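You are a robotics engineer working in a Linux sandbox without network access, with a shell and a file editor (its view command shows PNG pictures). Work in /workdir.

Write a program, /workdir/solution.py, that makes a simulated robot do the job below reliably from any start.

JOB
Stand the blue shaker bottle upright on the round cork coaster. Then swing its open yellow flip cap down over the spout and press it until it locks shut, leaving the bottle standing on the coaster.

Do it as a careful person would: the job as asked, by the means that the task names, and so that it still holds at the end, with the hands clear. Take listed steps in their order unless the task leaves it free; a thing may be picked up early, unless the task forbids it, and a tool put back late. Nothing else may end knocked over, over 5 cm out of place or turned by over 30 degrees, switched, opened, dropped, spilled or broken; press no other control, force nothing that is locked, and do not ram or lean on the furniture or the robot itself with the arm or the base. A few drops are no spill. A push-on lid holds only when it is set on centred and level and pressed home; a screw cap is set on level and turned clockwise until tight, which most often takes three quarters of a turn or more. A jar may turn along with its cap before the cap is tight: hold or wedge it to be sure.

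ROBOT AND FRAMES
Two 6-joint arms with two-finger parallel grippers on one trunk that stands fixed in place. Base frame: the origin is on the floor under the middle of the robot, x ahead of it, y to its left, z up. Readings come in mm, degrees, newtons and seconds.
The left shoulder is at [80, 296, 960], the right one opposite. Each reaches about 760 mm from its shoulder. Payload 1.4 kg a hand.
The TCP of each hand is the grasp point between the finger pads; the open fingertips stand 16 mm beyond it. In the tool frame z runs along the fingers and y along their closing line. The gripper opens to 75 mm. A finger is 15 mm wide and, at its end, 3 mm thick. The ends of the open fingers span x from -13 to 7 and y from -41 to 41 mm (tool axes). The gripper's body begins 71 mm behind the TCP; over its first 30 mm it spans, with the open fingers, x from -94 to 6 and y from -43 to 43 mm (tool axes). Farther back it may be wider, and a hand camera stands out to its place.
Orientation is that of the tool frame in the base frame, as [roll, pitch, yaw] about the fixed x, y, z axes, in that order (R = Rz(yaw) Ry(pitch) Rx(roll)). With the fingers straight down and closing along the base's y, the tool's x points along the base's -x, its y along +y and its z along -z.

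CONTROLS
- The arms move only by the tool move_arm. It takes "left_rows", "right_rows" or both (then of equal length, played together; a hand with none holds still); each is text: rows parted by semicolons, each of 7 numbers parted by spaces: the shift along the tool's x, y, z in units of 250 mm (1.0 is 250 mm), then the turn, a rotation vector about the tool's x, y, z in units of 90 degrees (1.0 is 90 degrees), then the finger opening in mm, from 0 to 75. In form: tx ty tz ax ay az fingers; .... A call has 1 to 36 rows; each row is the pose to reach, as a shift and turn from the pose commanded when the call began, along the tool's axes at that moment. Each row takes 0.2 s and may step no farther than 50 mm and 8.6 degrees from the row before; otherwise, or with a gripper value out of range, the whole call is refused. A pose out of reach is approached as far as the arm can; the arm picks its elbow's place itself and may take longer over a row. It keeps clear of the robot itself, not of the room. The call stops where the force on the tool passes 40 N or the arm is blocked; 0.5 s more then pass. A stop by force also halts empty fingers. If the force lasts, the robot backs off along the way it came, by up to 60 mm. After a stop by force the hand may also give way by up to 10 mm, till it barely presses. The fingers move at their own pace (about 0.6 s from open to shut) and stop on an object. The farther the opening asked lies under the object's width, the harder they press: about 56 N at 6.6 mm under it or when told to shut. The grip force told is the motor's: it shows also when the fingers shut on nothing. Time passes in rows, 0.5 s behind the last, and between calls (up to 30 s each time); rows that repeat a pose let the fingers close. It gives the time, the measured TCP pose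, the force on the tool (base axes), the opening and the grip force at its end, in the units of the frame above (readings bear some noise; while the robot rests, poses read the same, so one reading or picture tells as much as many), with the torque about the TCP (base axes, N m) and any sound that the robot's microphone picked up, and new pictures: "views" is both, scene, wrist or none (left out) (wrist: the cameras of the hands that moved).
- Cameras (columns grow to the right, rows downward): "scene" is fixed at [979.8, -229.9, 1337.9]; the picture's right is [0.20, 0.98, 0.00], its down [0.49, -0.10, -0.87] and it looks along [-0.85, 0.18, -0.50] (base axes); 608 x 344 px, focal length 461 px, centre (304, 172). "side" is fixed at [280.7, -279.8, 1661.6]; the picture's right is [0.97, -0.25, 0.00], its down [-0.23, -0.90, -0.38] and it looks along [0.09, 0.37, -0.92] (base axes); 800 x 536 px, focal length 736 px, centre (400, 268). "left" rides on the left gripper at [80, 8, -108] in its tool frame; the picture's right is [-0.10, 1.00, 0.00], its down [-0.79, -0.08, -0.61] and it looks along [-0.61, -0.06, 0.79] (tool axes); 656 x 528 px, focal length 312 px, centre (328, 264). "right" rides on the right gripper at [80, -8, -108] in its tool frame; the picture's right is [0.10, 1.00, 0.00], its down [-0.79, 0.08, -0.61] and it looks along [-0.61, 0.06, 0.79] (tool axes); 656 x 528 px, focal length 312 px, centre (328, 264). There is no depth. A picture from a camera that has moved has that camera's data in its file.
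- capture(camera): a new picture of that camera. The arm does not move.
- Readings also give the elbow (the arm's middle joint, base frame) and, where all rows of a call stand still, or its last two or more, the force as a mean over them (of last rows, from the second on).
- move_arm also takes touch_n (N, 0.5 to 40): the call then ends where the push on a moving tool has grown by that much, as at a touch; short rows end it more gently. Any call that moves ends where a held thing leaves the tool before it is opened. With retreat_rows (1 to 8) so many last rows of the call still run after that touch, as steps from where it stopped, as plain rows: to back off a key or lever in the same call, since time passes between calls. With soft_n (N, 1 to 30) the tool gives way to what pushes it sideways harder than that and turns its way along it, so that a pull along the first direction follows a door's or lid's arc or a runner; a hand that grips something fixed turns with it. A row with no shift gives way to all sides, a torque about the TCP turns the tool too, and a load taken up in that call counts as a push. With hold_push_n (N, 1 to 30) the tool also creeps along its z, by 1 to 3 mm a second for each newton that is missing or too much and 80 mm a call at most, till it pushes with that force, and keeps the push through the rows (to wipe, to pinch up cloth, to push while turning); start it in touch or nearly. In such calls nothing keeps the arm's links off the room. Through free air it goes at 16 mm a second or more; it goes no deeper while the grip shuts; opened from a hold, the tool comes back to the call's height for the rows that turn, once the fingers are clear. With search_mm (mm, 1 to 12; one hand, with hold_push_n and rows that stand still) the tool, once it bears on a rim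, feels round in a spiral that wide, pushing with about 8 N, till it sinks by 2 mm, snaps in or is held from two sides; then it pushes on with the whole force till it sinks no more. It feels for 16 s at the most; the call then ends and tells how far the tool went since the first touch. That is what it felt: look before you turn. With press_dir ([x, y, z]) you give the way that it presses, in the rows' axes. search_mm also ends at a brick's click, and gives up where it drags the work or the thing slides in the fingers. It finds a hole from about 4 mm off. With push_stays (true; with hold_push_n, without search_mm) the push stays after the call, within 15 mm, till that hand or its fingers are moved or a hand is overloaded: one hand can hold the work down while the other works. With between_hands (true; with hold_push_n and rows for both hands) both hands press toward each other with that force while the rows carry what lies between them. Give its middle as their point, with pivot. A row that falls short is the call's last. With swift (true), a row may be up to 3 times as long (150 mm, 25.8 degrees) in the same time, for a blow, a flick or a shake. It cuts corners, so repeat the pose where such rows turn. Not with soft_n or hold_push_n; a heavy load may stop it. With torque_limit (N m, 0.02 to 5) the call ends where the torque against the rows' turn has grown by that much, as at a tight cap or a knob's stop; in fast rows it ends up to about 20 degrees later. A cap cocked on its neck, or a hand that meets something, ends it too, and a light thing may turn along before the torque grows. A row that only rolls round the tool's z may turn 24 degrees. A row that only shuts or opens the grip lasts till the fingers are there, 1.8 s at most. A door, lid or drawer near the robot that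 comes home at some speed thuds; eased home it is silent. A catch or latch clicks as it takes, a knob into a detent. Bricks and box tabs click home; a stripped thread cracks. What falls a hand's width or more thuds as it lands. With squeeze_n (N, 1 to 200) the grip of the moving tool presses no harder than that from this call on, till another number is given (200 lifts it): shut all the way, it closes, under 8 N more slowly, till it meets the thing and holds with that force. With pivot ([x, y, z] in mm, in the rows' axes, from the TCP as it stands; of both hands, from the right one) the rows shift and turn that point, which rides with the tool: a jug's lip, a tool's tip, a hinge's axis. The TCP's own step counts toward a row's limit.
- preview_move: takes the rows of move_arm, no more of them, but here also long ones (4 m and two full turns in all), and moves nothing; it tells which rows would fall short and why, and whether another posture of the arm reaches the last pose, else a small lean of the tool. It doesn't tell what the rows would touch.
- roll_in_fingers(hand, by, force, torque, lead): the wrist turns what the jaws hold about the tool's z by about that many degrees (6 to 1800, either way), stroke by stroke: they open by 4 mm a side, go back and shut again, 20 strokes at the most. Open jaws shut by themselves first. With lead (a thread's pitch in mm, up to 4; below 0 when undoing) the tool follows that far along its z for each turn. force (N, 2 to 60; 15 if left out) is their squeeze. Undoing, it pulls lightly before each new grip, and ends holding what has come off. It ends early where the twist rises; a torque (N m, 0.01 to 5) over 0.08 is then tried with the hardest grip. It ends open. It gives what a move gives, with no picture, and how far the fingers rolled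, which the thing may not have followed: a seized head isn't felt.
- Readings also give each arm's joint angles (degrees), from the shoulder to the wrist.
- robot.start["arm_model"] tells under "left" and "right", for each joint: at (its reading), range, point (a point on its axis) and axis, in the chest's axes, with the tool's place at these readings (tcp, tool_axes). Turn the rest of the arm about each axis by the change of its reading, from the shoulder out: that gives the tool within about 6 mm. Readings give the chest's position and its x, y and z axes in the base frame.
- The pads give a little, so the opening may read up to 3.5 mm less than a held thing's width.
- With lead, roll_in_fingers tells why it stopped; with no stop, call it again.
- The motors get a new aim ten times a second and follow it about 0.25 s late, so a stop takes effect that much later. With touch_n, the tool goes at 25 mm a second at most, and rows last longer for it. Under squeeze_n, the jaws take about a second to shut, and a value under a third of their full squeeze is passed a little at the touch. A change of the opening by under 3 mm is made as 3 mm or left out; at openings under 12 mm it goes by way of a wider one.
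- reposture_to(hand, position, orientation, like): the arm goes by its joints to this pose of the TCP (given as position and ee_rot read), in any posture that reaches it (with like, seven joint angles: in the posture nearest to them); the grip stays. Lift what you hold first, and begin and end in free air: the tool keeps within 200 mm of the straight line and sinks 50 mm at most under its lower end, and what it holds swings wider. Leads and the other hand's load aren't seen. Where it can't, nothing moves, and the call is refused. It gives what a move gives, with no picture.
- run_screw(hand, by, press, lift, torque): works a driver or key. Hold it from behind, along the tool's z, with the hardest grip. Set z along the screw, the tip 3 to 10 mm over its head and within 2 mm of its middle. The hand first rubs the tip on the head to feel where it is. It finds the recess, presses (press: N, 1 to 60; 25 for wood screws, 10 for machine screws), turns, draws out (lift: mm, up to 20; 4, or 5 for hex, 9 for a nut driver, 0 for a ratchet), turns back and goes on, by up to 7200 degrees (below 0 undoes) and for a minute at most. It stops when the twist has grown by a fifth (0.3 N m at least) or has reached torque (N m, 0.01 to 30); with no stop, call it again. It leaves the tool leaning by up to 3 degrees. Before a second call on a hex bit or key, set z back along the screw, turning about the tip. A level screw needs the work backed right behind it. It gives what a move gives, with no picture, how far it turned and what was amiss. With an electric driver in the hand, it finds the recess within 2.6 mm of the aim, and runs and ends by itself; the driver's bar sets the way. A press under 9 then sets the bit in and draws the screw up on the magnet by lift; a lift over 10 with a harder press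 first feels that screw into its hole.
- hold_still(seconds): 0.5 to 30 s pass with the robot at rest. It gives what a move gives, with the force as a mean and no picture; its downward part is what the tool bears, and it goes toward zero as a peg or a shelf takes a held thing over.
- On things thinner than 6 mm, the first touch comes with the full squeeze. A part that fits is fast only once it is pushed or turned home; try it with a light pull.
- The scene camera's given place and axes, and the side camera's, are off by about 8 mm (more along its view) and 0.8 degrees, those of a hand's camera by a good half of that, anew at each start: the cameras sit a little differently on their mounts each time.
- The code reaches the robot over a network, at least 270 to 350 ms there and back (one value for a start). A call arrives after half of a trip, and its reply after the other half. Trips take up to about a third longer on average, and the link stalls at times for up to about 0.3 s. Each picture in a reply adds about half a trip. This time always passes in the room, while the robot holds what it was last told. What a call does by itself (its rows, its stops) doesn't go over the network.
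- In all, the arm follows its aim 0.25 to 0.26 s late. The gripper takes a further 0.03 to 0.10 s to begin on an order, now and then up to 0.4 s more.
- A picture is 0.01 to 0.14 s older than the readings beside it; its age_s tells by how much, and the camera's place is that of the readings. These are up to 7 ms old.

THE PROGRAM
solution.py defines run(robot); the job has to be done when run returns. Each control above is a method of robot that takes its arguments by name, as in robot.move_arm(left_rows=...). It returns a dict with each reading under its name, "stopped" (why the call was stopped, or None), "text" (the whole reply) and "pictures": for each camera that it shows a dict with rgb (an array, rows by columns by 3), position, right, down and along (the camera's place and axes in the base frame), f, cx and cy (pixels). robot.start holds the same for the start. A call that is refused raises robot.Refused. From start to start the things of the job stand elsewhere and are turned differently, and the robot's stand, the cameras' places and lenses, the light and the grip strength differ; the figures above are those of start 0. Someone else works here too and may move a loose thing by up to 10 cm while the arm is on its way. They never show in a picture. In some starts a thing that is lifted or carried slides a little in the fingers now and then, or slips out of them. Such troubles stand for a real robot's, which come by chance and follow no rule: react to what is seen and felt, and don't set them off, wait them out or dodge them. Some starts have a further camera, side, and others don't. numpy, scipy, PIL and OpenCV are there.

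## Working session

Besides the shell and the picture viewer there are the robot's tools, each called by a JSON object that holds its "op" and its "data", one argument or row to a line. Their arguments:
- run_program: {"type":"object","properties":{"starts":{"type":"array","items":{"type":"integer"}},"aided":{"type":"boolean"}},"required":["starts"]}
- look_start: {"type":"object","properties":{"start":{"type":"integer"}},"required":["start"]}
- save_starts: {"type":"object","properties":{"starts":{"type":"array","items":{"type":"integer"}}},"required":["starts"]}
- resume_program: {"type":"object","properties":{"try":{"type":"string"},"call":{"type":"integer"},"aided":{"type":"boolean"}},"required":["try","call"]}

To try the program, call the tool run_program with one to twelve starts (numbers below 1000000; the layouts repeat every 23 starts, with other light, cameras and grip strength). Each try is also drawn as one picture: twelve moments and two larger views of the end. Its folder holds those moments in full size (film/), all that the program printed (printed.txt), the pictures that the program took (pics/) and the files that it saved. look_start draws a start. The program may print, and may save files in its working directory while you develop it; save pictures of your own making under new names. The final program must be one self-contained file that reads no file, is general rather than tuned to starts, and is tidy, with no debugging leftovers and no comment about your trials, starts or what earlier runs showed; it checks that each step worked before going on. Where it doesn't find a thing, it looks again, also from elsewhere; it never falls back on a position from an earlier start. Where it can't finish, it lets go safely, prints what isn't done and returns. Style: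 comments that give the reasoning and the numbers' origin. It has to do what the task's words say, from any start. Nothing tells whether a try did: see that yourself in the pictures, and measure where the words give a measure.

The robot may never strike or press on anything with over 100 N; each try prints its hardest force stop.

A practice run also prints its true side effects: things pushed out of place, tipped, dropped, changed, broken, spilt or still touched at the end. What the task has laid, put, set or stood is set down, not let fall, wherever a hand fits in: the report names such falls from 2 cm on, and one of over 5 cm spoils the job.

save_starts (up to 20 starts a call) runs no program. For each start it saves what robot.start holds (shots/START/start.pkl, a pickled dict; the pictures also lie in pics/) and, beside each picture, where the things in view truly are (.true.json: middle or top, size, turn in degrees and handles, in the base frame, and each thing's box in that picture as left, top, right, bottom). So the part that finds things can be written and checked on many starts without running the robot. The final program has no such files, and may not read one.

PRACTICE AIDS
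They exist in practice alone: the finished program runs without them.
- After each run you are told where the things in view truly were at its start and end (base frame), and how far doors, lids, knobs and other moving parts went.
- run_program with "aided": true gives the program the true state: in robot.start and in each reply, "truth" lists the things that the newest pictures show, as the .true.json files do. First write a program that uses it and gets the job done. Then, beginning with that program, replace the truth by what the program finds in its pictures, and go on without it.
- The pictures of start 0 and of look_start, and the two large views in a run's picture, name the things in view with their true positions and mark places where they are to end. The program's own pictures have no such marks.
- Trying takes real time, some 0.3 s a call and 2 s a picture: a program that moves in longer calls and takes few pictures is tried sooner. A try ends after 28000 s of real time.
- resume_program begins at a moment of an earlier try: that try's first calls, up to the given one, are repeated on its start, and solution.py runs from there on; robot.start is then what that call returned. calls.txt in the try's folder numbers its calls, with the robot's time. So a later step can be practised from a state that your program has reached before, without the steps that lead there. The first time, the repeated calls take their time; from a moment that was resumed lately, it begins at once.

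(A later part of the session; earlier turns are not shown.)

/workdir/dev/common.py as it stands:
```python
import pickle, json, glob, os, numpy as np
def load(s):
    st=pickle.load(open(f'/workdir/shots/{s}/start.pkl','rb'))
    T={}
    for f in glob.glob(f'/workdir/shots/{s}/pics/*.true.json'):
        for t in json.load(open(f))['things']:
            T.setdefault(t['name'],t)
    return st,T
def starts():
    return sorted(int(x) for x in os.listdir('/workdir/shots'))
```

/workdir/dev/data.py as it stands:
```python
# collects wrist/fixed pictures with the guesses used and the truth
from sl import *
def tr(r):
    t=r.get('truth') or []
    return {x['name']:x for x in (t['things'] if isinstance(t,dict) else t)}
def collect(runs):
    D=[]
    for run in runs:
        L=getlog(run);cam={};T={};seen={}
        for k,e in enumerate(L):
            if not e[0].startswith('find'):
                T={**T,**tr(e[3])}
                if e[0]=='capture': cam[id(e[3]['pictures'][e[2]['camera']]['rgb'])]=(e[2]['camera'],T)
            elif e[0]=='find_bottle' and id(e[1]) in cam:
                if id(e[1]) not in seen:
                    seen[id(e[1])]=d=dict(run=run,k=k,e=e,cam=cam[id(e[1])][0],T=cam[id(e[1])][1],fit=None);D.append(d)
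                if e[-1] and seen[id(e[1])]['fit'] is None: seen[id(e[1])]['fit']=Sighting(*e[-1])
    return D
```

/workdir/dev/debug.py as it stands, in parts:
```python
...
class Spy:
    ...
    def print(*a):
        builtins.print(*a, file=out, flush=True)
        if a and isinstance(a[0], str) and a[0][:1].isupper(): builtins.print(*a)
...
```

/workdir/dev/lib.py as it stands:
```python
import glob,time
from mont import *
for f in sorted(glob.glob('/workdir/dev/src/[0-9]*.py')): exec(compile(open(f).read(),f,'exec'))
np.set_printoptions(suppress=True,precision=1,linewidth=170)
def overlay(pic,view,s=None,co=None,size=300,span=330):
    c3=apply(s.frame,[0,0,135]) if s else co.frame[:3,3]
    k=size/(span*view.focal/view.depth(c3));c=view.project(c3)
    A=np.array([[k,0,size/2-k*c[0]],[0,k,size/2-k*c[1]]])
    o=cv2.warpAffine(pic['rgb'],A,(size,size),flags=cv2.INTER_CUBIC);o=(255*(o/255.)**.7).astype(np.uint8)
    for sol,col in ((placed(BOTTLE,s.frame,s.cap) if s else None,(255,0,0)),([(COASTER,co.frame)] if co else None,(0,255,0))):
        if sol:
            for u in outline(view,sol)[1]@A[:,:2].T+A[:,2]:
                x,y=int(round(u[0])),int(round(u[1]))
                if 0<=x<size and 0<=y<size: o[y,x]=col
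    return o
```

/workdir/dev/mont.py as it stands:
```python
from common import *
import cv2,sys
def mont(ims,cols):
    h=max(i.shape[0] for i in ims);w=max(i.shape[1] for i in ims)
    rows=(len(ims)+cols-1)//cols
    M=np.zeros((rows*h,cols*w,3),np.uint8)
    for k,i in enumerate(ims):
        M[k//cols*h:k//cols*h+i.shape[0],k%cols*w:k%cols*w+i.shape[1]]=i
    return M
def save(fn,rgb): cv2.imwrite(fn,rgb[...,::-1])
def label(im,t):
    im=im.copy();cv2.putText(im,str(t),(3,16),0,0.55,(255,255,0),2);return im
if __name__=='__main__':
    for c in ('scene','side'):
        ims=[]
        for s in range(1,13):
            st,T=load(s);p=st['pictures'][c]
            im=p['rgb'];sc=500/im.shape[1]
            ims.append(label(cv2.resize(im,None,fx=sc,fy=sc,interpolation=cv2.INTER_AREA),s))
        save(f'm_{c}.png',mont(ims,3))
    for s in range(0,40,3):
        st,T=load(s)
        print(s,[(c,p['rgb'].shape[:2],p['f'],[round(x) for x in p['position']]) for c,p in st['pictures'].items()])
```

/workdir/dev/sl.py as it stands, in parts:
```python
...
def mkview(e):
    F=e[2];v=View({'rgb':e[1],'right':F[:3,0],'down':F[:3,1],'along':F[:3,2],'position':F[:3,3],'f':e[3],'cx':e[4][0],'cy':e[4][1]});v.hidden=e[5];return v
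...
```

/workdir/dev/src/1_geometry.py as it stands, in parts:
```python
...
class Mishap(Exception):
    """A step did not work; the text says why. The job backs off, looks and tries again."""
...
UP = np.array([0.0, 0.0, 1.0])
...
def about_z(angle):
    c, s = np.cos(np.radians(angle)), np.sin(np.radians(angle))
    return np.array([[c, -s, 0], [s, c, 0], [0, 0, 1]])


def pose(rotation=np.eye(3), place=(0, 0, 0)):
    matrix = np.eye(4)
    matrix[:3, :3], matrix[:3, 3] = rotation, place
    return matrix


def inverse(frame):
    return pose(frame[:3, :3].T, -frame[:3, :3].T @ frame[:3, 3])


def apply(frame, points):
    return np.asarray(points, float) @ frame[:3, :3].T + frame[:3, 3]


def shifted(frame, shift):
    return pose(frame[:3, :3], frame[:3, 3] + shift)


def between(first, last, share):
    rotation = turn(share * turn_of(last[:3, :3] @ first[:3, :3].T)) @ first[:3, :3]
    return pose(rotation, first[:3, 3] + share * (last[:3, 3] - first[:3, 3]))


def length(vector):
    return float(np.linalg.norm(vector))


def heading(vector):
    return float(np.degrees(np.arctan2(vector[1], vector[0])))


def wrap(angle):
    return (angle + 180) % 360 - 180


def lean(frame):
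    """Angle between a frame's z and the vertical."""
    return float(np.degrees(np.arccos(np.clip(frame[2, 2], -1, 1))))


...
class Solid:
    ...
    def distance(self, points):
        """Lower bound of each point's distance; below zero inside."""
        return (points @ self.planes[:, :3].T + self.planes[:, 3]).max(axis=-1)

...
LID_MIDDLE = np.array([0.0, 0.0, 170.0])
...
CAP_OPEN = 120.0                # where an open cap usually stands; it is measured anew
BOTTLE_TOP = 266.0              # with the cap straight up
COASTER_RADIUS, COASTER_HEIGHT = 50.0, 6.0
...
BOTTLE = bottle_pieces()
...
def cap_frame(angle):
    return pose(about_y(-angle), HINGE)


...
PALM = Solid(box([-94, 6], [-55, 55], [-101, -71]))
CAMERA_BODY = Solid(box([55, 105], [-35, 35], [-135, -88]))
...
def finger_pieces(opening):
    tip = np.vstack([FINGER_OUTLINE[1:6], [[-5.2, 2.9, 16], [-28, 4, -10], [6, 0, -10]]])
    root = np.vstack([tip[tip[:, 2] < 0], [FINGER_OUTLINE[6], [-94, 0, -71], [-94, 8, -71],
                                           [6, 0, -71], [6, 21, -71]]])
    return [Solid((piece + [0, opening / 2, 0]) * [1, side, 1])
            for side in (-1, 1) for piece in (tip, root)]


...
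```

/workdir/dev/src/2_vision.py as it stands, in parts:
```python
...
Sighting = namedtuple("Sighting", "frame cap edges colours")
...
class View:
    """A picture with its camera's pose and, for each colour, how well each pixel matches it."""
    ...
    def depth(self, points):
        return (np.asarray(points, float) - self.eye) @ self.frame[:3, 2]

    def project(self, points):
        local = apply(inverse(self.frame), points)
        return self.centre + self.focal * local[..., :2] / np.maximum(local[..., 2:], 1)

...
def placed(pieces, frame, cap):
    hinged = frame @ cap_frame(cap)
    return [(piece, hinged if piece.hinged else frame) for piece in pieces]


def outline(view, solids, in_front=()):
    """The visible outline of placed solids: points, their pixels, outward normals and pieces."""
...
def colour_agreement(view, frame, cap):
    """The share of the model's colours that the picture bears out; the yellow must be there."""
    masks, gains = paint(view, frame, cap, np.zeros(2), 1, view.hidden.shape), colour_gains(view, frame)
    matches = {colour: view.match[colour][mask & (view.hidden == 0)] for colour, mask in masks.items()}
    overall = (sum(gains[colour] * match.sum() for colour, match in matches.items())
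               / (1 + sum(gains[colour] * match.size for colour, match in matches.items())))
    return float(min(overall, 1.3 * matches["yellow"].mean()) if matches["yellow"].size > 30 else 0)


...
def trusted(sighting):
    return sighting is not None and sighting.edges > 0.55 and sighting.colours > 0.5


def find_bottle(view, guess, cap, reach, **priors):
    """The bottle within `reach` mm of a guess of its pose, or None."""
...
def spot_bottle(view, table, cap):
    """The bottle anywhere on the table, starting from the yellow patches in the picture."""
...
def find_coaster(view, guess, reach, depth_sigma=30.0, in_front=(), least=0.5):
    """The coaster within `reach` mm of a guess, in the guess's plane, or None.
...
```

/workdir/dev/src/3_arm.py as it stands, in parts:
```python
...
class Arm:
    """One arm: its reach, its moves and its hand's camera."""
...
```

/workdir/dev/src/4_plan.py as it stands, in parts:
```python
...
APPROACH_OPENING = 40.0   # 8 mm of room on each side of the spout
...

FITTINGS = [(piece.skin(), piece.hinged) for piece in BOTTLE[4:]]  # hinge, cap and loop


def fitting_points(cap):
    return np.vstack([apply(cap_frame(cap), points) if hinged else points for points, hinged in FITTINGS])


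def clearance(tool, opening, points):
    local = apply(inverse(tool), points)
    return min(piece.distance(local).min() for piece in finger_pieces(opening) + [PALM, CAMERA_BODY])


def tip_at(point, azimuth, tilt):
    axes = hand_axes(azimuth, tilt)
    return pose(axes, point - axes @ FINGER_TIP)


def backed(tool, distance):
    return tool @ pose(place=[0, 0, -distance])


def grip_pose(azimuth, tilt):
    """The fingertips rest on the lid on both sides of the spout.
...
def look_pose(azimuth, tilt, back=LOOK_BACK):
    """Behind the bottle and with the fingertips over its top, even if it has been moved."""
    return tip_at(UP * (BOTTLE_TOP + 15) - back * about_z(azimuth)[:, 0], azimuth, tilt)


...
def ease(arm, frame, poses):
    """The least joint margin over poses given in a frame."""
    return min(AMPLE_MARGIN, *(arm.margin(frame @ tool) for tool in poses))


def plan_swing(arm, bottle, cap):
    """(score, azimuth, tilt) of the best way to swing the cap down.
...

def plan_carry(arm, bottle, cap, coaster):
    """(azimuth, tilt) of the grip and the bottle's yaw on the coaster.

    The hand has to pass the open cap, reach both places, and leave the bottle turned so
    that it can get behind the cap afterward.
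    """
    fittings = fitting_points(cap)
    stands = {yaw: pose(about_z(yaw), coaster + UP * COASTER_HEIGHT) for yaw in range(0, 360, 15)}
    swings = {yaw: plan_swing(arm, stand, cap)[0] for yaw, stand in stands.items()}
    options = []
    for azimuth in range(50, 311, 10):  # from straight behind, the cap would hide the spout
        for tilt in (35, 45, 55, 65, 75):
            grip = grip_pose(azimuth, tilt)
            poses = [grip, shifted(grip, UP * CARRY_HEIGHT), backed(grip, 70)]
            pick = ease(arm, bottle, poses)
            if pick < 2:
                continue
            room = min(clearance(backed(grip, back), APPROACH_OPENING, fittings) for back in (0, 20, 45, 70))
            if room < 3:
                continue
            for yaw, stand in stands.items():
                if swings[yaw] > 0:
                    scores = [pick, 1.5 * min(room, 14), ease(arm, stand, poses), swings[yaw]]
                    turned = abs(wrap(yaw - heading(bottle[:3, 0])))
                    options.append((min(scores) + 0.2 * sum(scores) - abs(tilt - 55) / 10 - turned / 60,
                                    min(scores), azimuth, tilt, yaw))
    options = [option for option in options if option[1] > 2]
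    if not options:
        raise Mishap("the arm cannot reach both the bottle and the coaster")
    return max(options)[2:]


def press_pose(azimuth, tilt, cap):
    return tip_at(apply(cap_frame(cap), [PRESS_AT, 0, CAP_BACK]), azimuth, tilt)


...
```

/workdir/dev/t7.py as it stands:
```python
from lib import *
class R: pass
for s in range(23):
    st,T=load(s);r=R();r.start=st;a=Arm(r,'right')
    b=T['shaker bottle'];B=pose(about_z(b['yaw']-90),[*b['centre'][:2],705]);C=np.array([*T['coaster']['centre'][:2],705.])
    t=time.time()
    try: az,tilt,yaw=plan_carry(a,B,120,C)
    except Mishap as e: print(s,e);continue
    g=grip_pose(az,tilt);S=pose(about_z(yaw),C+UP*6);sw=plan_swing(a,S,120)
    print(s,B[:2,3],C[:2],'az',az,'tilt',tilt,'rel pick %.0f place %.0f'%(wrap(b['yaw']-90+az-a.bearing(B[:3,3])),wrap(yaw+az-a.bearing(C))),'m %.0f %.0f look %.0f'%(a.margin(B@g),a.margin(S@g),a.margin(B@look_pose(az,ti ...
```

```bash
cd /workdir/dev; python - <<'E'
from common import *
print({(T['flip cap']['now'],T['carry loop']['now'],T['shaker bottle']['foot_top_z'][0],tuple(T['shaker bottle']['size']),tuple(T['coaster']['size'])) for T in (load(s)[1] for s in starts())})
print([('side' in load(s)[0]['pictures'])*1 for s in starts()])
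E
python - <<'E'
import re
p='/workdir/dev/src/2_vision.py';s=open(p).read()
s=s.replace('''    return float(min(overall, 1.3 * matches["yellow"].mean()) if matches["yellow"].size > 30 else 0)''','''    # Glare can bleach most of the cap, so a fifth of it is enough.
    return float(min(overall, 0.33 + matches["yellow"].mean()) if matches["yellow"].size > 30 else 0)''')
open(p,'w').write(s)
E
cat > t1.py <<'E'
from lib import *
import sys
from multiprocessing import Pool
def one(s):
    bad=[]
    st,T=load(s);b=T['shaker bottle'];B=pose(about_z(b['yaw']-90),b['centre'][:2]+[705]);C=np.array(T['coaster']['centre'])-[0,0,3]
    o=f'{s:2d}'
    for c in('scene','side'):
        if c not in st['pictures']: continue
        p=st['pictures'][c];v=View(p);f=spot_bottle(v,705,120);k=find_coaster(v,pose(place=[500,0,705]),450,10,placed(BOTTLE,f.frame,f.cap) if f else (),least=.4)
        if f:
            e=apply(f.frame,LID_MIDDLE)-apply(B,LID_MIDDLE);y=wrap(heading(f.frame[:3,0])-b['yaw']+90)
            o+=f' | {c} B {e[0]:3.0f} {e[1]:3.0f} {e[2]:3.0f} y{y:4.0f} k{f.cap:4.0f} e{f.edges:.2f} c{f.colours:.2f}'
        else: o+=f' | {c} B none'+' '*31
        if k: o+=f' C {length((k.frame[:3,3]-C)[:2]):3.0f} e{k.edges:.2f}'
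        else: o+=' C none'+' '*5
        if not f or abs(y)>12: bad.append(label(overlay(p,v,f or Sighting(B,120,0,0),size=250),f'{s} {c} B'))
        if not k or length((k.frame[:3,3]-C)[:2])>45: bad.append(label(overlay(p,v,None,k or Sighting(pose(place=C),0,0,0),size=250),f'{s} {c} C'))
    return o,bad
t0=time.time();bad=[]
for o,b in Pool(2).map(one,starts()): print(o);bad+=b
print(time.time()-t0)
if bad: save('m.png',mont(bad[:30],6))
E
OMP_NUM_THREADS=1 python t1.py
```

```text
{(120.0, 80.0, 705.0, (87.0, 87.0, 168.0), (100.0, 100.0, 6.0))}
[1, 1, 1, 1, 1, 1, 1, 1, 1, 1, 1, 1, 1, 1, 1, 1, 1, 1, 1, 1, 1, 1, 1, 1, 1, 1, 1, 1, 1, 1, 1, 1, 1, 1, 1, 1, 1, 1, 1, 1]
 0 | scene B  -0  -0  -2 y   1 k 120 e0.80 c0.83 C   4 e0.67 | side B  -1  -3   8 y   1 k 119 e0.82 c0.96 C   1 e1.00
 1 | scene B   9  10   8 y  -0 k 114 e0.76 c0.81 C  17 e1.00 | side B -10   7   6 y   0 k 121 e0.71 c0.74 C   9 e1.00
 2 | scene B  -6  -9   7 y  -1 k 121 e0.79 c0.92 C   7 e0.73 | side B  -3  -4   4 y  -1 k 119 e0.79 c0.91 C   2 e1.00
 3 | scene B  -6 -18  10 y   0 k 120 e0.81 c0.91 C  19 e1.00 | side B  -0  -1   7 y  -0 k 119 e0.78 c0.96 C   6 e1.00
 4 | scene B -14  11  -3 y  -0 k 120 e0.87 c0.88 C  35 e0.88 | side B  -0  -0 -11 y  -1 k 120 e0.80 c0.89 C   1 e1.04
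 5 | scene B  -5  -5  -0 y   0 k 121 e0.72 c0.94 C  12 e0.62 | side B  -7   0 -10 y   0 k 120 e0.84 c0.93 C   9 e1.00
 6 | scene B -45   1 -40 y  11 k 117 e0.60 c0.60 C  29 e1.00 | side B  -6   2  -8 y   1 k 114 e0.79 c0.80 C   7 e1.00
 7 | scene B  -1  -0  -2 y   0 k 121 e0.72 c0.94 C  12 e1.00 | side B   2   4  -8 y  -2 k 119 e0.82 c0.94 C   9 e1.00
 8 | scene B   3   8   9 y   0 k 118 e0.76 c0.78 C  23 e1.00 | side B   6  -7  -2 y   1 k 121 e0.81 c0.85 C  10 e1.00
 9 | scene B -15 -17  -8 y  -0 k 121 e0.83 c0.56 C  28 e1.00 | side B   3   9   2 y  -1 k 121 e0.91 c0.90 C  14 e1.00
10 | scene B   7  15  13 y  -0 k 118 e0.73 c0.74 C  28 e1.00 | side B  -2   0   4 y  -2 k 120 e0.83 c0.87 C   4 e1.00
11 | scene B  -4   3 -18 y   3 k 119 e0.79 c0.86 C  16 e1.00 | side B   9  -2  -3 y   0 k 119 e0.80 c0.85 C  10 e1.00
12 | scene B   3  -7  -1 y   3 k 120 e0.72 c0.81 C   9 e0.58 | side B -10   7   2 y  -2 k 121 e0.84 c0.86 C  12 e1.00
13 | scene B  -6  -1  -5 y   2 k 120 e0.88 c0.89 C  23 e1.00 | side B   9   3   5 y   0 k 120 e0.93 c0.92 C  10 e1.00
14 | scene B -13  -8  -2 y   1 k 119 e0.72 c0.72 C  25 e1.00 | side B  -6  -3 -41 y  -2 k 120 e0.74 c0.87 C  13 e1.00
15 | scene B  23   5  14 y  -0 k 120 e0.82 c0.63 C  32 e0.98 | side B   4  -2  12 y   1 k 119 e0.96 c0.92 C   0 e1.00
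16 | scene B   2  -8   5 y   2 k 122 e0.79 c0.92 C   6 e1.00 | side B  -4 -11 -11 y  -1 k 120 e0.80 c0.88 C  15 e1.00
17 | scene B -16  12   1 y   3 k 119 e0.76 c0.75 C  20 e1.00 | side B  -6  -7   7 y   1 k 119 e0.82 c0.85 C  10 e1.00
18 | scene B  -8   7   8 y   3 k 120 e0.81 c0.93 C  21 e0.70 | side B -10  -1   8 y  -1 k 120 e0.72 c0.93 C   8 e1.00
19 | scene B   9  -4   7 y   0 k 120 e0.83 c0.58 C   4 e1.00 | side B   3   1  -5 y  -1 k 120 e0.85 c0.88 C   1 e1.00
20 | scene B   4   2   2 y  -1 k 121 e0.84 c0.67 C   7 e0.99 | side B   3  -7  -2 y  -1 k 121 e0.78 c0.91 C   8 e1.00
21 | scene B   0   7   7 y   0 k 120 e0.78 c0.94 C  31 e1.00 | side B   3  -3  16 y   1 k 121 e0.84 c0.87 C  11 e1.00
22 | scene B  -3   9  -9 y  -1 k 119 e0.76 c0.96 C  23 e1.00 | side B  -2   2   7 y   2 k 121 e0.78 c0.82 C   2 e1.00
23 | scene B  -0   7  -2 y   2 k 119 e0.80 c0.87 C  11 e0.74 | side B  -6   4 -11 y   0 k 120 e0.87 c0.95 C  10 e1.00
24 | scene B  15  -5  -5 y   1 k 120 e0.94 c0.76 C  18 e1.00 | side B  -5  -6  -6 y  -0 k 120 e0.80 c0.82 C   5 e1.00
25 | scene B -11  14   7 y   2 k 119 e0.80 c0.83 C  41 e1.00 | side B   3   1  -3 y  -0 k 119 e0.82 c0.92 C   4 e1.00
26 | scene B   3  -1   7 y   2 k 120 e0.83 c0.90 C   2 e1.00 | side B   3  11  -6 y  -1 k 119 e0.84 c0.95 C  17 e1.00
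27 | scene B  -2   7   0 y   1 k 120 e0.76 c0.85 C  25 e0.83 | side B -18   5   1 y  -1 k 120 e0.95 c0.92 C  22 e1.00
28 | scene B  -2  -4   0 y   1 k 121 e0.89 c0.88 C   4 e0.49 | side B  -2   7   5 y   1 k 120 e0.82 c0.90 C  11 e0.99
29 | scene B  19   3   7 y   1 k 120 e0.89 c0.83 C  29 e0.99 | side B   9 -11   2 y   2 k 115 e0.82 c0.81 C  14 e0.91
30 | scene B -11   4   1 y   2 k 121 e0.81 c0.91 C  37 e1.00 | side B  -7   1  11 y  -1 k 119 e0.80 c0.95 C   8 e1.00
31 | scene B  -8  -2  -2 y   0 k 123 e0.82 c0.86 C  24 e1.00 | side B  -4   7  -5 y   1 k 122 e0.90 c0.91 C  14 e1.00
32 | scene B   3  12  -2 y   1 k 120 e0.79 c0.80 C  20 e0.99 | side B -11  -3  10 y   1 k 121 e0.71 c0.93 C  10 e1.00
33 | scene B   5 -10   1 y  -0 k 121 e0.76 c0.76 C  10 e1.00 | side B  -0  -0  -1 y  -1 k 120 e0.86 c0.89 C   3 e1.00
34 | scene B   0  -5   7 y  -1 k 121 e0.81 c0.62 C  12 e1.00 | side B   3   1 -10 y   1 k 119 e0.84 c0.93 C   5 e1.00
35 | scene B  -3  -7  -7 y  -0 k 121 e0.73 c0.94 C   6 e1.00 | side B  -3  -3   3 y  -3 k 120 e0.77 c0.76 C   6 e1.00
36 | scene B   4 -13  11 y  -0 k 120 e0.82 c0.80 C  14 e1.00 | side B   7 -13  -4 y  -0 k 119 e0.82 c0.93 C  17 e1.00
37 | scene B  16   5  -1 y  -2 k 120 e0.78 c0.71 C  23 e1.00 | side B   3  -3  -1 y  -0 k 121 e0.76 c0.91 C   4 e1.00
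38 | scene B   6 -13   1 y   1 k 119 e0.85 c0.81 C  19 e0.87 | side B   4   0   6 y  -0 k 120 e0.84 c0.86 C   5 e1.00
39 | scene B -11  12   7 y  -1 k 120 e0.85 c0.65 C  11 e0.43 | side B  -1   4  -2 y   0 k 119 e0.92 c0.96 C   9 e1.00
71.38272595405579
```

```bash
cd /workdir/dev; cat > t10.py <<'E'
# re-run every logged wrist find_bottle call (first call per picture) with the current code
from data import *
from multiprocessing import Pool
import sys
runs=sys.argv[1:] 
D=[d for d in collect(runs) if d['cam']=='right']
def one(i):
    d=D[i];e=d['e'];v=mkview(e)
    global trusted
    keep=trusted;trusted=lambda s:s is not None
    s=find_bottle(v,*e[6],**e[7]);trusted=keep
    if s is None: return f"{d['run']} {d['k']} none",None
    b=d['T']['shaker bottle']
    o=f"{d['run']} {d['k']:3d} dist {length(apply(s.frame,LID_MIDDLE)-v.eye):3.0f} old {'%.2f'%d['fit'].edges if d['fit'] else 'none'} e{s.edges:.2f} c{s.colours:.2f} cap {s.cap:4.0f} ({d['T']['flip cap']['now']:.0f}) lean {lean(s.frame):.0f} moved {length(apply(s.frame,LID_MIDDLE)-apply(e[6][0],LID_MIDDLE)):.0f}"
    bad=s.edges<.68 or s.colours<.56 or abs(s.cap-d['T']['flip cap']['now'])>6
    return (o,label(cv2.resize(over(e,v,s),(330,330)),f"{d['run'][-7:]} {d['k']} {s.edges:.2f} {s.colours:.2f}")) if bad else (s.edges,None)
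def over(e,v,s,size=400):
    fr=s.frame
    c3=apply(fr,[0,0,(185 if v.depth(apply(fr,[0,0,185]))<200 else 135)]);span=170 if v.depth(c3)<200 else 330
    kk=-size/(span*v.focal/v.depth(c3));c=v.project(c3)
    A=np.array([[kk,0,size/2-kk*c[0]],[0,kk,size/2-kk*c[1]]])
    o=cv2.warpAffine(e[1],A,(size,size),flags=cv2.INTER_CUBIC);o=(255*(o/255.)**.7).astype(np.uint8)
    for u in outline(v,placed(BOTTLE,s.frame,s.cap))[1]@A[:,:2].T+A[:,2]:
        x,y=int(round(u[0])),int(round(u[1]))
        if 0<=x<size and 0<=y<size: o[y:y+2,x:x+2]=(255,0,0)
    return o
ims=[];E=[]
for o,im in Pool(2).map(one,range(len(D))):
    if isinstance(o,str): print(o)
    else: E.append(o)
    if im is not None: ims.append(im)
print(len(D),len(E),np.percentile(E,[5,50,95])*100)
if ims: save('m.png',mont(ims[:20],5))
E
OMP_NUM_THREADS=1 python t10.py 009_start0 010_start2 010_start5 010_start8 010_start14 010_start21
```

```text
009_start0 11 none
010_start2  50 dist 223 old none e0.76 c0.55 cap  126 (120) lean 2 moved 6
010_start2  96 dist 222 old none e0.73 c0.54 cap  126 (120) lean 2 moved 6
010_start8 122 none
137 133 [76.1 83.6 94.5]
```

View /workdir/dev/m.png

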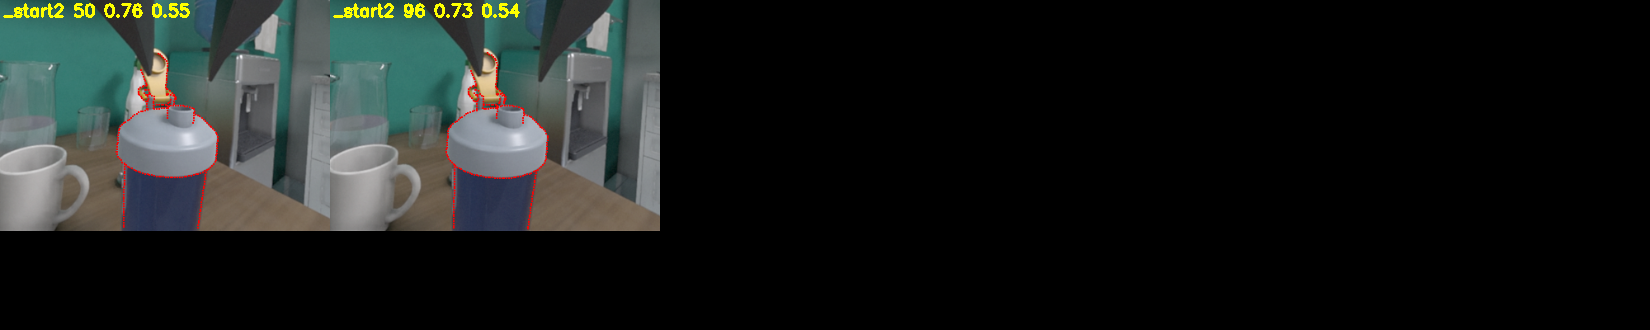

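```bash
cd /workdir/dev; cat > t11.py <<'E'
from lib import *
for s in range(23):
    st,T=load(s);b=np.array(T['shaker bottle']['centre'][:2]);c=np.array(T['coaster']['centre'][:2]);o=[]
    for n,t in T.items():
        if n in('shaker bottle','coaster','shaker lid') or 'foot_top_z' not in t or t['foot_top_z'][1]<706: continue
        p=np.array(t['centre'][:2]);u=np.clip((p-b)@(c-b)/((c-b)@(c-b)),0,1);d=length(p-b-u*(c-b))-max(t['size'][:2])/2
        if d<130 or t['foot_top_z'][1]>950 and p[0]<800 and abs(p[1])<600: o.append((round(d),n,p.tolist(),int(t['foot_top_z'][1]-705),'u%.1f'%u))
    print(s,b,c,sorted(o))
E
python t11.py | sed 's/\.0//g'
```

```text
0 [ 491. -150.] [313. -25.] [(316, 'pothos in a red pot', [476, 460], 351, 'u1')]
1 [616. -98.] [355. -51.] [(272, 'pothos in a red pot', [547, 389], 351, 'u0.6')]
2 [ 704. -129.] [371. 120.] [(141, 'pothos in a red pot', [512, 425], 351, 'u1')]
3 [621. -76.] [400.  54.] [(128, 'mug', [735, 71], 95, 'u0'), (218, 'pothos in a red pot', [476, 460], 351, 'u1')]
4 [ 564. -136.] [412. 101.] [(123, 'pothos in a red pot', [547, 389], 351, 'u1')]
5 [583. -17.] [450. 165.] [(115, 'pothos in a red pot', [547, 460], 351, 'u1')]
6 [ 576. -165.] [434. 113.] [(154, 'pothos in a red pot', [476, 460], 351, 'u1')]
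7 [517.  22.] [379. -37.] [(244, 'pothos in a red pot', [476, 460], 351, 'u0')]
8 [ 581. -108.] [568.  39.] [(155, 'pothos in a red pot', [547, 389], 351, 'u1')]
9 [ 559. -194.] [502. -33.] [(229, 'pothos in a red pot', [547, 389], 351, 'u1')]
10 [ 654. -122.] [369.  79.] [(162, 'pothos in a red pot', [547, 389], 351, 'u1')]
11 [ 594. -209.] [482.   6.] [(193, 'pothos in a red pot', [547, 389], 351, 'u1')]
12 [564. -15.] [330. 159.] [(139, 'pothos in a red pot', [476, 460], 351, 'u1')]
13 [ 631. -111.] [460. -88.] [(329, 'pothos in a red pot', [582, 425], 351, 'u0.7')]
14 [713. -72.] [507.  35.] [(231, 'pothos in a red pot', [547, 460], 351, 'u1')]
15 [ 608. -153.] [407.  88.] [(136, 'pothos in a red pot', [547, 389], 351, 'u1')]
16 [639. -78.] [412. -45.] [(284, 'pothos in a red pot', [512, 425], 351, 'u0.9')]
17 [ 493. -149.] [363.  84.] [(177, 'pothos in a red pot', [512, 425], 351, 'u1')]
18 [564. -34.] [474.  66.] [(166, 'pothos in a red pot', [512, 425], 351, 'u1')]
19 [649. -71.] [403. -38.] [(278, 'pothos in a red pot', [512, 425], 351, 'u0.8')]
20 [ 701. -218.] [361. -54.] [(285, 'pothos in a red pot', [547, 389], 351, 'u1')]
21 [ 646. -133.] [366. 206.] [(81, 'pothos in a red pot', [476, 460], 351, 'u1')]
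22 [603. -98.] [456. 169.] [(109, 'pothos in a red pot', [547, 460], 351, 'u1')]
```

```bash
cd /workdir/dev; python - <<'E'
p='src/2_vision.py';s=open(p).read()
s=s.replace("sighting.edges > 0.55 and sighting.colours > 0.5","sighting.edges > 0.58 and sighting.colours > 0.45")
s=s.replace("so a fifth of it is enough.","so a small part of it is enough.")
open(p,'w').write(s)

p='src/4_plan.py';s=open(p).read()
s=s.replace('''    return tip_at(UP * (BOTTLE_TOP + 15) - back * about_z(azimuth)[:, 0], azimuth, tilt)''',
'''    point = UP * (BOTTLE_TOP + 15) - back * about_z(azimuth)[:, 0]
    return tip_at(point, azimuth, min(tilt, 45))  # any flatter, and the camera looks over the lid''')
s=s.replace('''    for azimuth in range(50, 311, 10):  # from straight behind, the cap would hide the spout
        for tilt in (35, 45, 55, 65, 75):''','''    for azimuth in range(-180, 180, 10):
        for tilt in range(35, 76, 5):''')
s=s.replace('''                    turned = abs(wrap(yaw - heading(bottle[:3, 0])))
                    options.append((min(scores) + 0.2 * sum(scores) - abs(tilt - 55) / 10 - turned / 60,
                                    min(scores), azimuth, tilt, yaw))''','''                    # From behind, the cap hides the spout from the camera.
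                    cost = (abs(tilt - 55) / 10 + abs(wrap(yaw - heading(bottle[:3, 0]))) / 60
                            + 3 * (abs(azimuth) < 45))
                    options.append((min(scores) + 0.2 * sum(scores) - cost, min(scores), azimuth, tilt, yaw))''')
open(p,'w').write(s)
E
OMP_NUM_THREADS=1 python t7.py
cat > t12.py <<'E'
from lib import *
from multiprocessing import Pool
class R: pass
def one(s):
    rng=np.random.default_rng(s);o=[]
    st,T=load(s);r=R();r.start=st;a=Arm(r,'right')
    b=T['shaker bottle']
    for k in range(6):
        B=pose(about_z(b['yaw']-90),[*b['centre'][:2],705]);C=np.array([*T['coaster']['centre'][:2],705.])
        d=about_z(k*60+rng.uniform(0,60))[:,0]*100
        for which in 'BC':
            try: plan_carry(a,shifted(B,d) if which=='B' else B,120,C+d if which=='C' else C)
            except Mishap: o.append((which,(B[:2,3] if which=='B' else C[:2])+d[:2]))
    return s,o
for s,o in Pool(2).map(one,range(23)):
    if o: print(s,*[f'{w}{p.round()}' for w,p in o])
E
OMP_NUM_THREADS=1 python t12.py
```

```text
0 [ 491. -150.] [313. -25.] az 120 tilt 55 rel pick -35 place 28 m 33 34 look 30 room 16 swing 20 (45, 50) rel -47 2.3s
1 [616. -98.] [355. -51.] az 0 tilt 45 rel pick -1 place -25 m 28 47 look 61 room 8 swing 20 (45, 50) rel 20 1.0s
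2 [ 704. -129.] [371. 120.] az 140 tilt 55 rel pick -24 place 42 m 24 26 look 27 room 17 swing 16 (60, 60) rel -38 1.0s
3 [621. -76.] [400.  54.] az -140 tilt 50 rel pick 41 place -51 m 31 24 look 23 room 18 swing 20 (-45, 50) rel 44 1.5s
4 [ 564. -136.] [412. 101.] az -110 tilt 55 rel pick 41 place -39 m 29 29 look 29 room 16 swing 20 (-30, 50) rel 41 1.5s
5 [583. -17.] [450. 165.] az 100 tilt 55 rel pick 24 place 35 m 43 27 look 43 room 18 swing 20 (45, 50) rel -20 1.0s
6 [ 576. -165.] [434. 113.] az -90 tilt 55 rel pick -30 place -48 m 37 23 look 36 room 16 swing 20 (0, 50) rel 42 1.3s
7 [517.  22.] [379. -37.] az 120 tilt 55 rel pick -31 place 35 m 38 28 look 36 room 16 swing 20 (45, 50) rel -40 1.4s
8 [ 581. -108.] [568.  39.] az 90 tilt 55 rel pick 31 place 26 m 36 33 look 36 room 16 swing 20 (45, 50) rel -19 1.2s
9 [ 559. -194.] [502. -33.] az 120 tilt 55 rel pick -23 place 44 m 45 25 look 42 room 16 swing 20 (45, 50) rel -31 1.4s
10 [ 654. -122.] [369.  79.] az 120 tilt 55 rel pick 7 place 39 m 46 27 look 56 room 16 swing 20 (45, 50) rel -36 1.4s
11 [ 594. -209.] [482.   6.] az 120 tilt 55 rel pick 4 place 39 m 61 28 look 61 room 16 swing 20 (45, 50) rel -36 2.3s
12 [564. -15.] [330. 159.] az 120 tilt 55 rel pick 30 place 45 m 37 24 look 38 room 16 swing 20 (45, 50) rel -30 1.3s
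13 [ 631. -111.] [460. -88.] az -110 tilt 55 rel pick 50 place -18 m 23 46 look -11 room 16 swing 20 (-45, 50) rel 47 1.4s
14 [713. -72.] [507.  35.] az -90 tilt 65 rel pick 7 place -22 m 29 40 look 31 room 16 swing 20 (-30, 50) rel 38 0.8s
15 [ 608. -153.] [407.  88.] az 0 tilt 40 rel pick -14 place -48 m 27 31 look 50 room 16 swing 20 (45, 50) rel -3 1.1s
16 [639. -78.] [412. -45.] az 130 tilt 55 rel pick 4 place 34 m 48 30 look 56 room 16 swing 20 (45, 50) rel -51 1.4s
17 [ 493. -149.] [363.  84.] az -90 tilt 55 rel pick -38 place -37 m 28 30 look 28 room 16 swing 20 (-15, 50) rel 38 1.4s
18 [564. -34.] [474.  66.] az -120 tilt 55 rel pick 48 place -41 m 24 27 look 19 room 15 swing 20 (-45, 50) rel 34 1.5s
19 [649. -71.] [403. -38.] az -90 tilt 55 rel pick 5 place -7 m 39 45 look 53 room 16 swing 20 (-45, 50) rel 38 1.2s
20 [ 701. -218.] [361. -54.] az -150 tilt 50 rel pick 19 place -54 m 28 21 look 41 room 22 swing 19 (-45, 50) rel 51 1.1s
21 [ 646. -133.] [366. 206.] az 90 tilt 55 rel pick 35 place 31 m 25 36 look 33 room 16 swing 20 (45, 50) rel -14 0.9s
22 [603. -98.] [456. 169.] az 90 tilt 55 rel pick -6 place 25 m 59 32 look 61 room 16 swing 20 (45, 50) rel -20 1.1s
1 B[702. -47.] B[ 698. -155.]
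14 B[777.   4.] B[ 802. -118.]
15 B[683. -87.]
```

```bash
cd /workdir/dev; python - <<'E'
p='src/4_plan.py';s=open(p).read()
s=s.replace("min(tilt, 45))  # any flatter","min(tilt, 50))  # any flatter")
a=s.index("def plan_carry");b=s.index("def press_pose")
s=s[:a]+'''def approach(azimuth, tilt):
    """The last two poses before the grip: behind the spout, and right over it."""
    hover = shifted(grip_pose(azimuth, tilt), UP * 16)
    return backed(hover, 55), hover


def room_to_grip(azimuth, tilt, cap):
    """How near the hand comes to the cap, hinge and loop on its way to the spout."""
    behind, hover = approach(azimuth, tilt)
    grip = grip_pose(azimuth, tilt)
    room = clearance(grip, cap)
    if azimuth == 0:
        # From straight behind, the sinking hand may nudge the loose cap farther open.
        # That is a last resort, for a bottle too far off for a steeper hand.
        room = max(room, min(clearance(grip, CAP_WIDEST), 4.0))
    return min(room, *(clearance(between(behind, hover, share), cap) for share in (0, 0.5, 1)))


def plan_carry(arm, bottle, cap, coaster):
    """(azimuth, tilt) of the grip and the bottle's yaw on the coaster.

    The hand has to pass the open cap, reach both places, and leave the bottle turned so
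    that it can get behind the cap afterward. Each need is scored in degrees of joint
    travel to spare, with a millimetre of room counted as 1.5; the worst one counts most.
    """
    stands = {yaw: pose(about_z(yaw), coaster + UP * COASTER_HEIGHT) for yaw in range(0, 360, 15)}
    swings = {yaw: plan_swing(arm, stand, cap)[0] for yaw, stand in stands.items()}
    options = []
    for azimuth in range(-180, 180, 10):
        for tilt in range(35, 76, 5):
            poses = [grip_pose(azimuth, tilt), *approach(azimuth, tilt)]
            pick = ease(arm, bottle, poses)
            room = room_to_grip(azimuth, tilt, cap) if pick > 2 else 0
            for yaw, stand in stands.items():
                if room < 3 or swings[yaw] < 2:
                    continue
                scores = [pick, 1.5 * min(room, 14), ease(arm, stand, poses), swings[yaw]]
                # Better a middling tilt, a small turn, and no cap between the camera and the spout.
                cost = (abs(tilt - 55) / 10 + abs(wrap(yaw - heading(bottle[:3, 0]))) / 60
                        + 3 * (abs(azimuth) < 45))
                if min(scores) > 2:
                    options.append((min(scores) + 0.2 * sum(scores) - cost, azimuth, tilt, yaw))
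    if not options:
        raise Mishap("the arm cannot reach both the bottle and the coaster")
    return max(options)[1:]


'''+s[b:]
a=s.index("def fitting_points");b=s.index("def tip_at")
s=s[:a]+'''def clearance(tool, cap):
    """Distance of the hand, opened for the spout, from the hinge, cap and loop."""
    points = np.vstack([apply(cap_frame(cap), skin) if hinged else skin for skin, hinged in FITTINGS])
    local = apply(inverse(tool), points)
    return min(piece.distance(local).min() for piece in finger_pieces(APPROACH_OPENING) + [PALM, CAMERA_BODY])


'''+s[b:]
s=s.replace("for piece in BOTTLE[4:]]  # hinge, cap and loop","for piece in BOTTLE[4:]]")
open(p,'w').write(s)
p='src/1_geometry.py';s=open(p).read()
s=s.replace("BOTTLE_TOP = 266.0 ","CAP_WIDEST = 140.0              # the hinge's stop\nBOTTLE_TOP = 266.0 ")
open(p,'w').write(s)
p='t7.py';s=open(p).read()
s=s.replace("min(clearance(backed(g,k),40.,fitting_points(120)) for k in (0,20,45,70))","room_to_grip(az,tilt,120)")
open(p,'w').write(s)
E
OMP_NUM_THREADS=1 python t7.py;OMP_NUM_THREADS=1 python t12.py
```

```text
0 [ 491. -150.] [313. -25.] az 110 tilt 55 rel pick -45 place 33 m 25 30 look 20 room 16 swing 20 (45, 50) rel -32 2.9s
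1 [616. -98.] [355. -51.] az 0 tilt 45 rel pick -1 place -25 m 28 47 look 61 room 8 swing 20 (45, 50) rel 20 1.4s
2 [ 704. -129.] [371. 120.] az 120 tilt 65 rel pick -44 place 37 m 21 23 look -36 room 16 swing 20 (45, 50) rel -38 1.2s
3 [621. -76.] [400.  54.] az -140 tilt 50 rel pick 41 place -51 m 31 24 look 26 room 18 swing 20 (-45, 50) rel 44 2.5s
4 [ 564. -136.] [412. 101.] az -110 tilt 55 rel pick 41 place -39 m 29 29 look 24 room 16 swing 20 (-30, 50) rel 41 2.6s
5 [583. -17.] [450. 165.] az 100 tilt 55 rel pick 24 place 35 m 43 27 look 40 room 18 swing 20 (45, 50) rel -20 1.8s
6 [ 576. -165.] [434. 113.] az -90 tilt 55 rel pick -30 place -48 m 37 23 look 32 room 16 swing 20 (0, 50) rel 42 2.2s
7 [517.  22.] [379. -37.] az 120 tilt 55 rel pick -31 place 35 m 38 28 look 32 room 16 swing 20 (45, 50) rel -40 2.7s
8 [ 581. -108.] [568.  39.] az 100 tilt 55 rel pick 41 place 36 m 28 23 look 25 room 18 swing 20 (45, 50) rel -19 1.7s
9 [ 559. -194.] [502. -33.] az 120 tilt 55 rel pick -23 place 44 m 45 25 look 38 room 16 swing 20 (45, 50) rel -31 1.6s
10 [ 654. -122.] [369.  79.] az 120 tilt 55 rel pick 7 place 39 m 46 27 look 59 room 16 swing 20 (45, 50) rel -36 1.2s
11 [ 594. -209.] [482.   6.] az 120 tilt 55 rel pick 4 place 39 m 61 28 look 59 room 16 swing 20 (45, 50) rel -36 1.4s
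12 [564. -15.] [330. 159.] az 120 tilt 55 rel pick 30 place 45 m 37 24 look 34 room 16 swing 20 (45, 50) rel -30 1.2s
13 [ 631. -111.] [460. -88.] az -110 tilt 55 rel pick 50 place -18 m 23 46 look 5 room 16 swing 20 (-45, 50) rel 47 1.6s
14 [713. -72.] [507.  35.] az -90 tilt 65 rel pick 7 place -22 m 29 40 look 41 room 16 swing 20 (-30, 50) rel 38 0.9s
15 [ 608. -153.] [407.  88.] az 10 tilt 40 rel pick -4 place -38 m 29 39 look 53 room 13 swing 20 (45, 50) rel -3 1.2s
16 [639. -78.] [412. -45.] az 130 tilt 55 rel pick 4 place 34 m 48 30 look 63 room 16 swing 20 (45, 50) rel -51 1.3s
17 [ 493. -149.] [363.  84.] az -90 tilt 55 rel pick -38 place -37 m 28 30 look 23 room 16 swing 20 (-15, 50) rel 38 1.4s
18 [564. -34.] [474.  66.] az -120 tilt 55 rel pick 48 place -41 m 24 27 look 21 room 15 swing 20 (-45, 50) rel 34 1.4s
19 [649. -71.] [403. -38.] az -90 tilt 55 rel pick 5 place -7 m 39 45 look 61 room 16 swing 20 (-45, 50) rel 38 1.1s
20 [ 701. -218.] [361. -54.] az -150 tilt 50 rel pick 19 place -54 m 28 21 look 46 room 22 swing 19 (-45, 50) rel 51 1.2s
21 [ 646. -133.] [366. 206.] az 90 tilt 55 rel pick 35 place 31 m 25 36 look 30 room 16 swing 20 (45, 50) rel -14 1.0s
22 [603. -98.] [456. 169.] az 90 tilt 55 rel pick -6 place 25 m 59 32 look 60 room 16 swing 20 (45, 50) rel -20 1.1s
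1 B[702. -47.]
14 B[777.   4.] B[ 802. -118.]
15 B[683. -87.]
```

```bash
cd /workdir/dev; sed -n 1,200p src/4_plan.py | grep -n "def \|CAP_WIDEST" ; cat > t9.py <<'E'
from lib import *
class R: pass
st,T=load(1);r=R();r.start=st;a=Arm(r,'right')
for xy,yaw in (((702,-47),19),((683,-87),1),((777,4),-83+0)):
    B=pose(about_z(yaw),[*xy,705]);print(xy)
    for az in (-10,0,10,20):
        o=''
        for tilt in (45,50,55,60,65):
            g=grip_pose(az,tilt);be,h=approach(az,tilt)
            o+='  | m%4.0f g%3.0f w%3.0f h%3.0f b%3.0f'%(ease(a,B,[g,be,h]),clearance(g,120),clearance(g,140),clearance(h,120),clearance(be,120))
        print('%4d'%az,o)
E
OMP_NUM_THREADS=1 python t9.py
```

```text
16:def clearance(tool, cap):
23:def tip_at(point, azimuth, tilt):
28:def backed(tool, distance):
32:def grip_pose(azimuth, tilt):
42:def look_pose(azimuth, tilt, back=LOOK_BACK):
48:def swing_path(azimuth, tilt, cap):
57:def ease(arm, frame, poses):
62:def plan_swing(arm, bottle, cap):
79:def approach(azimuth, tilt):
85:def room_to_grip(azimuth, tilt, cap):
93:        room = max(room, min(clearance(grip, CAP_WIDEST), 4.0))
97:def plan_carry(arm, bottle, cap, coaster):
126:def press_pose(azimuth, tilt, cap):
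130:def plan_press(arm, bottle):
140:def overlook_pose(arm, place):
(702, -47)
 -10   | m -83 g  7 w  8 h 17 b 18  | m -63 g -1 w 16 h 12 b 12  | m -44 g -8 w 10 h  5 b  5  | m -25 g-13 w  2 h -2 b -1  | m  10 g-15 w -7 h-10 b -5
   0   | m -80 g  8 w  8 h 18 b 19  | m -59 g  0 w 17 h 13 b 13  | m -40 g -7 w 12 h  6 b  9  | m  -5 g-13 w  3 h -2 b  5  | m  14 g-15 w -6 h-10 b  3
  10   | m -81 g  6 w  8 h 17 b 18  | m -60 g -1 w 16 h 11 b 11  | m -41 g -8 w 10 h  4 b  4  | m  -7 g-15 w  1 h -2 b -1  | m  13 g-15 w -8 h-10 b -5
  20   | m -86 g  3 w  9 h 14 b 14  | m -67 g -3 w 14 h  8 b  8  | m -48 g -9 w  7 h  1 b  3  | m -29 g-15 w -1 h -6 b -4  | m   6 g-15 w -9 h -9 b -5
(683, -87)
 -10   | m -65 g  7 w  8 h 17 b 18  | m -46 g -1 w 16 h 12 b 12  | m -28 g -8 w 10 h  5 b  5  | m   8 g-13 w  2 h -2 b -1  | m  20 g-15 w -7 h-10 b -5
   0   | m -55 g  8 w  8 h 18 b 19  | m -35 g  0 w 17 h 13 b 13  | m   1 g -7 w 12 h  6 b  9  | m  18 g-13 w  3 h -2 b  5  | m  20 g-15 w -6 h-10 b  3
  10   | m -50 g  6 w  8 h 17 b 18  | m -29 g -1 w 16 h 11 b 11  | m   8 g -8 w 10 h  4 b  4  | m  20 g-15 w  1 h -2 b -1  | m  20 g-15 w -8 h-10 b -5
  20   | m -49 g  3 w  9 h 14 b 14  | m -28 g -3 w 14 h  8 b  8  | m   9 g -9 w  7 h  1 b  3  | m  20 g-15 w -1 h -6 b -4  | m  20 g-15 w -9 h -9 b -5
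(777, 4)
 -10   | m-387 g  7 w  8 h 17 b 18  | m-397 g -1 w 16 h 12 b 12  | m-408 g -8 w 10 h  5 b  5  | m-418 g-13 w  2 h -2 b -1  | m-427 g-15 w -7 h-10 b -5
   0   | m-361 g  8 w  8 h 18 b 19  | m-369 g  0 w 17 h 13 b 13  | m-377 g -7 w 12 h  6 b  9  | m-386 g-13 w  3 h -2 b  5  | m-394 g-15 w -6 h-10 b  3
  10   | m-331 g  6 w  8 h 17 b 18  | m-336 g -1 w 16 h 11 b 11  | m-341 g -8 w 10 h  4 b  4  | m-348 g-15 w  1 h -2 b -1  | m-355 g-15 w -8 h-10 b -5
  20   | m-299 g  3 w  9 h 14 b 14  | m-299 g -3 w 14 h  8 b  8  | m-300 g -9 w  7 h  1 b  3  | m-303 g-15 w -1 h -6 b -4  | m-307 g-15 w -9 h -9 b -5
```

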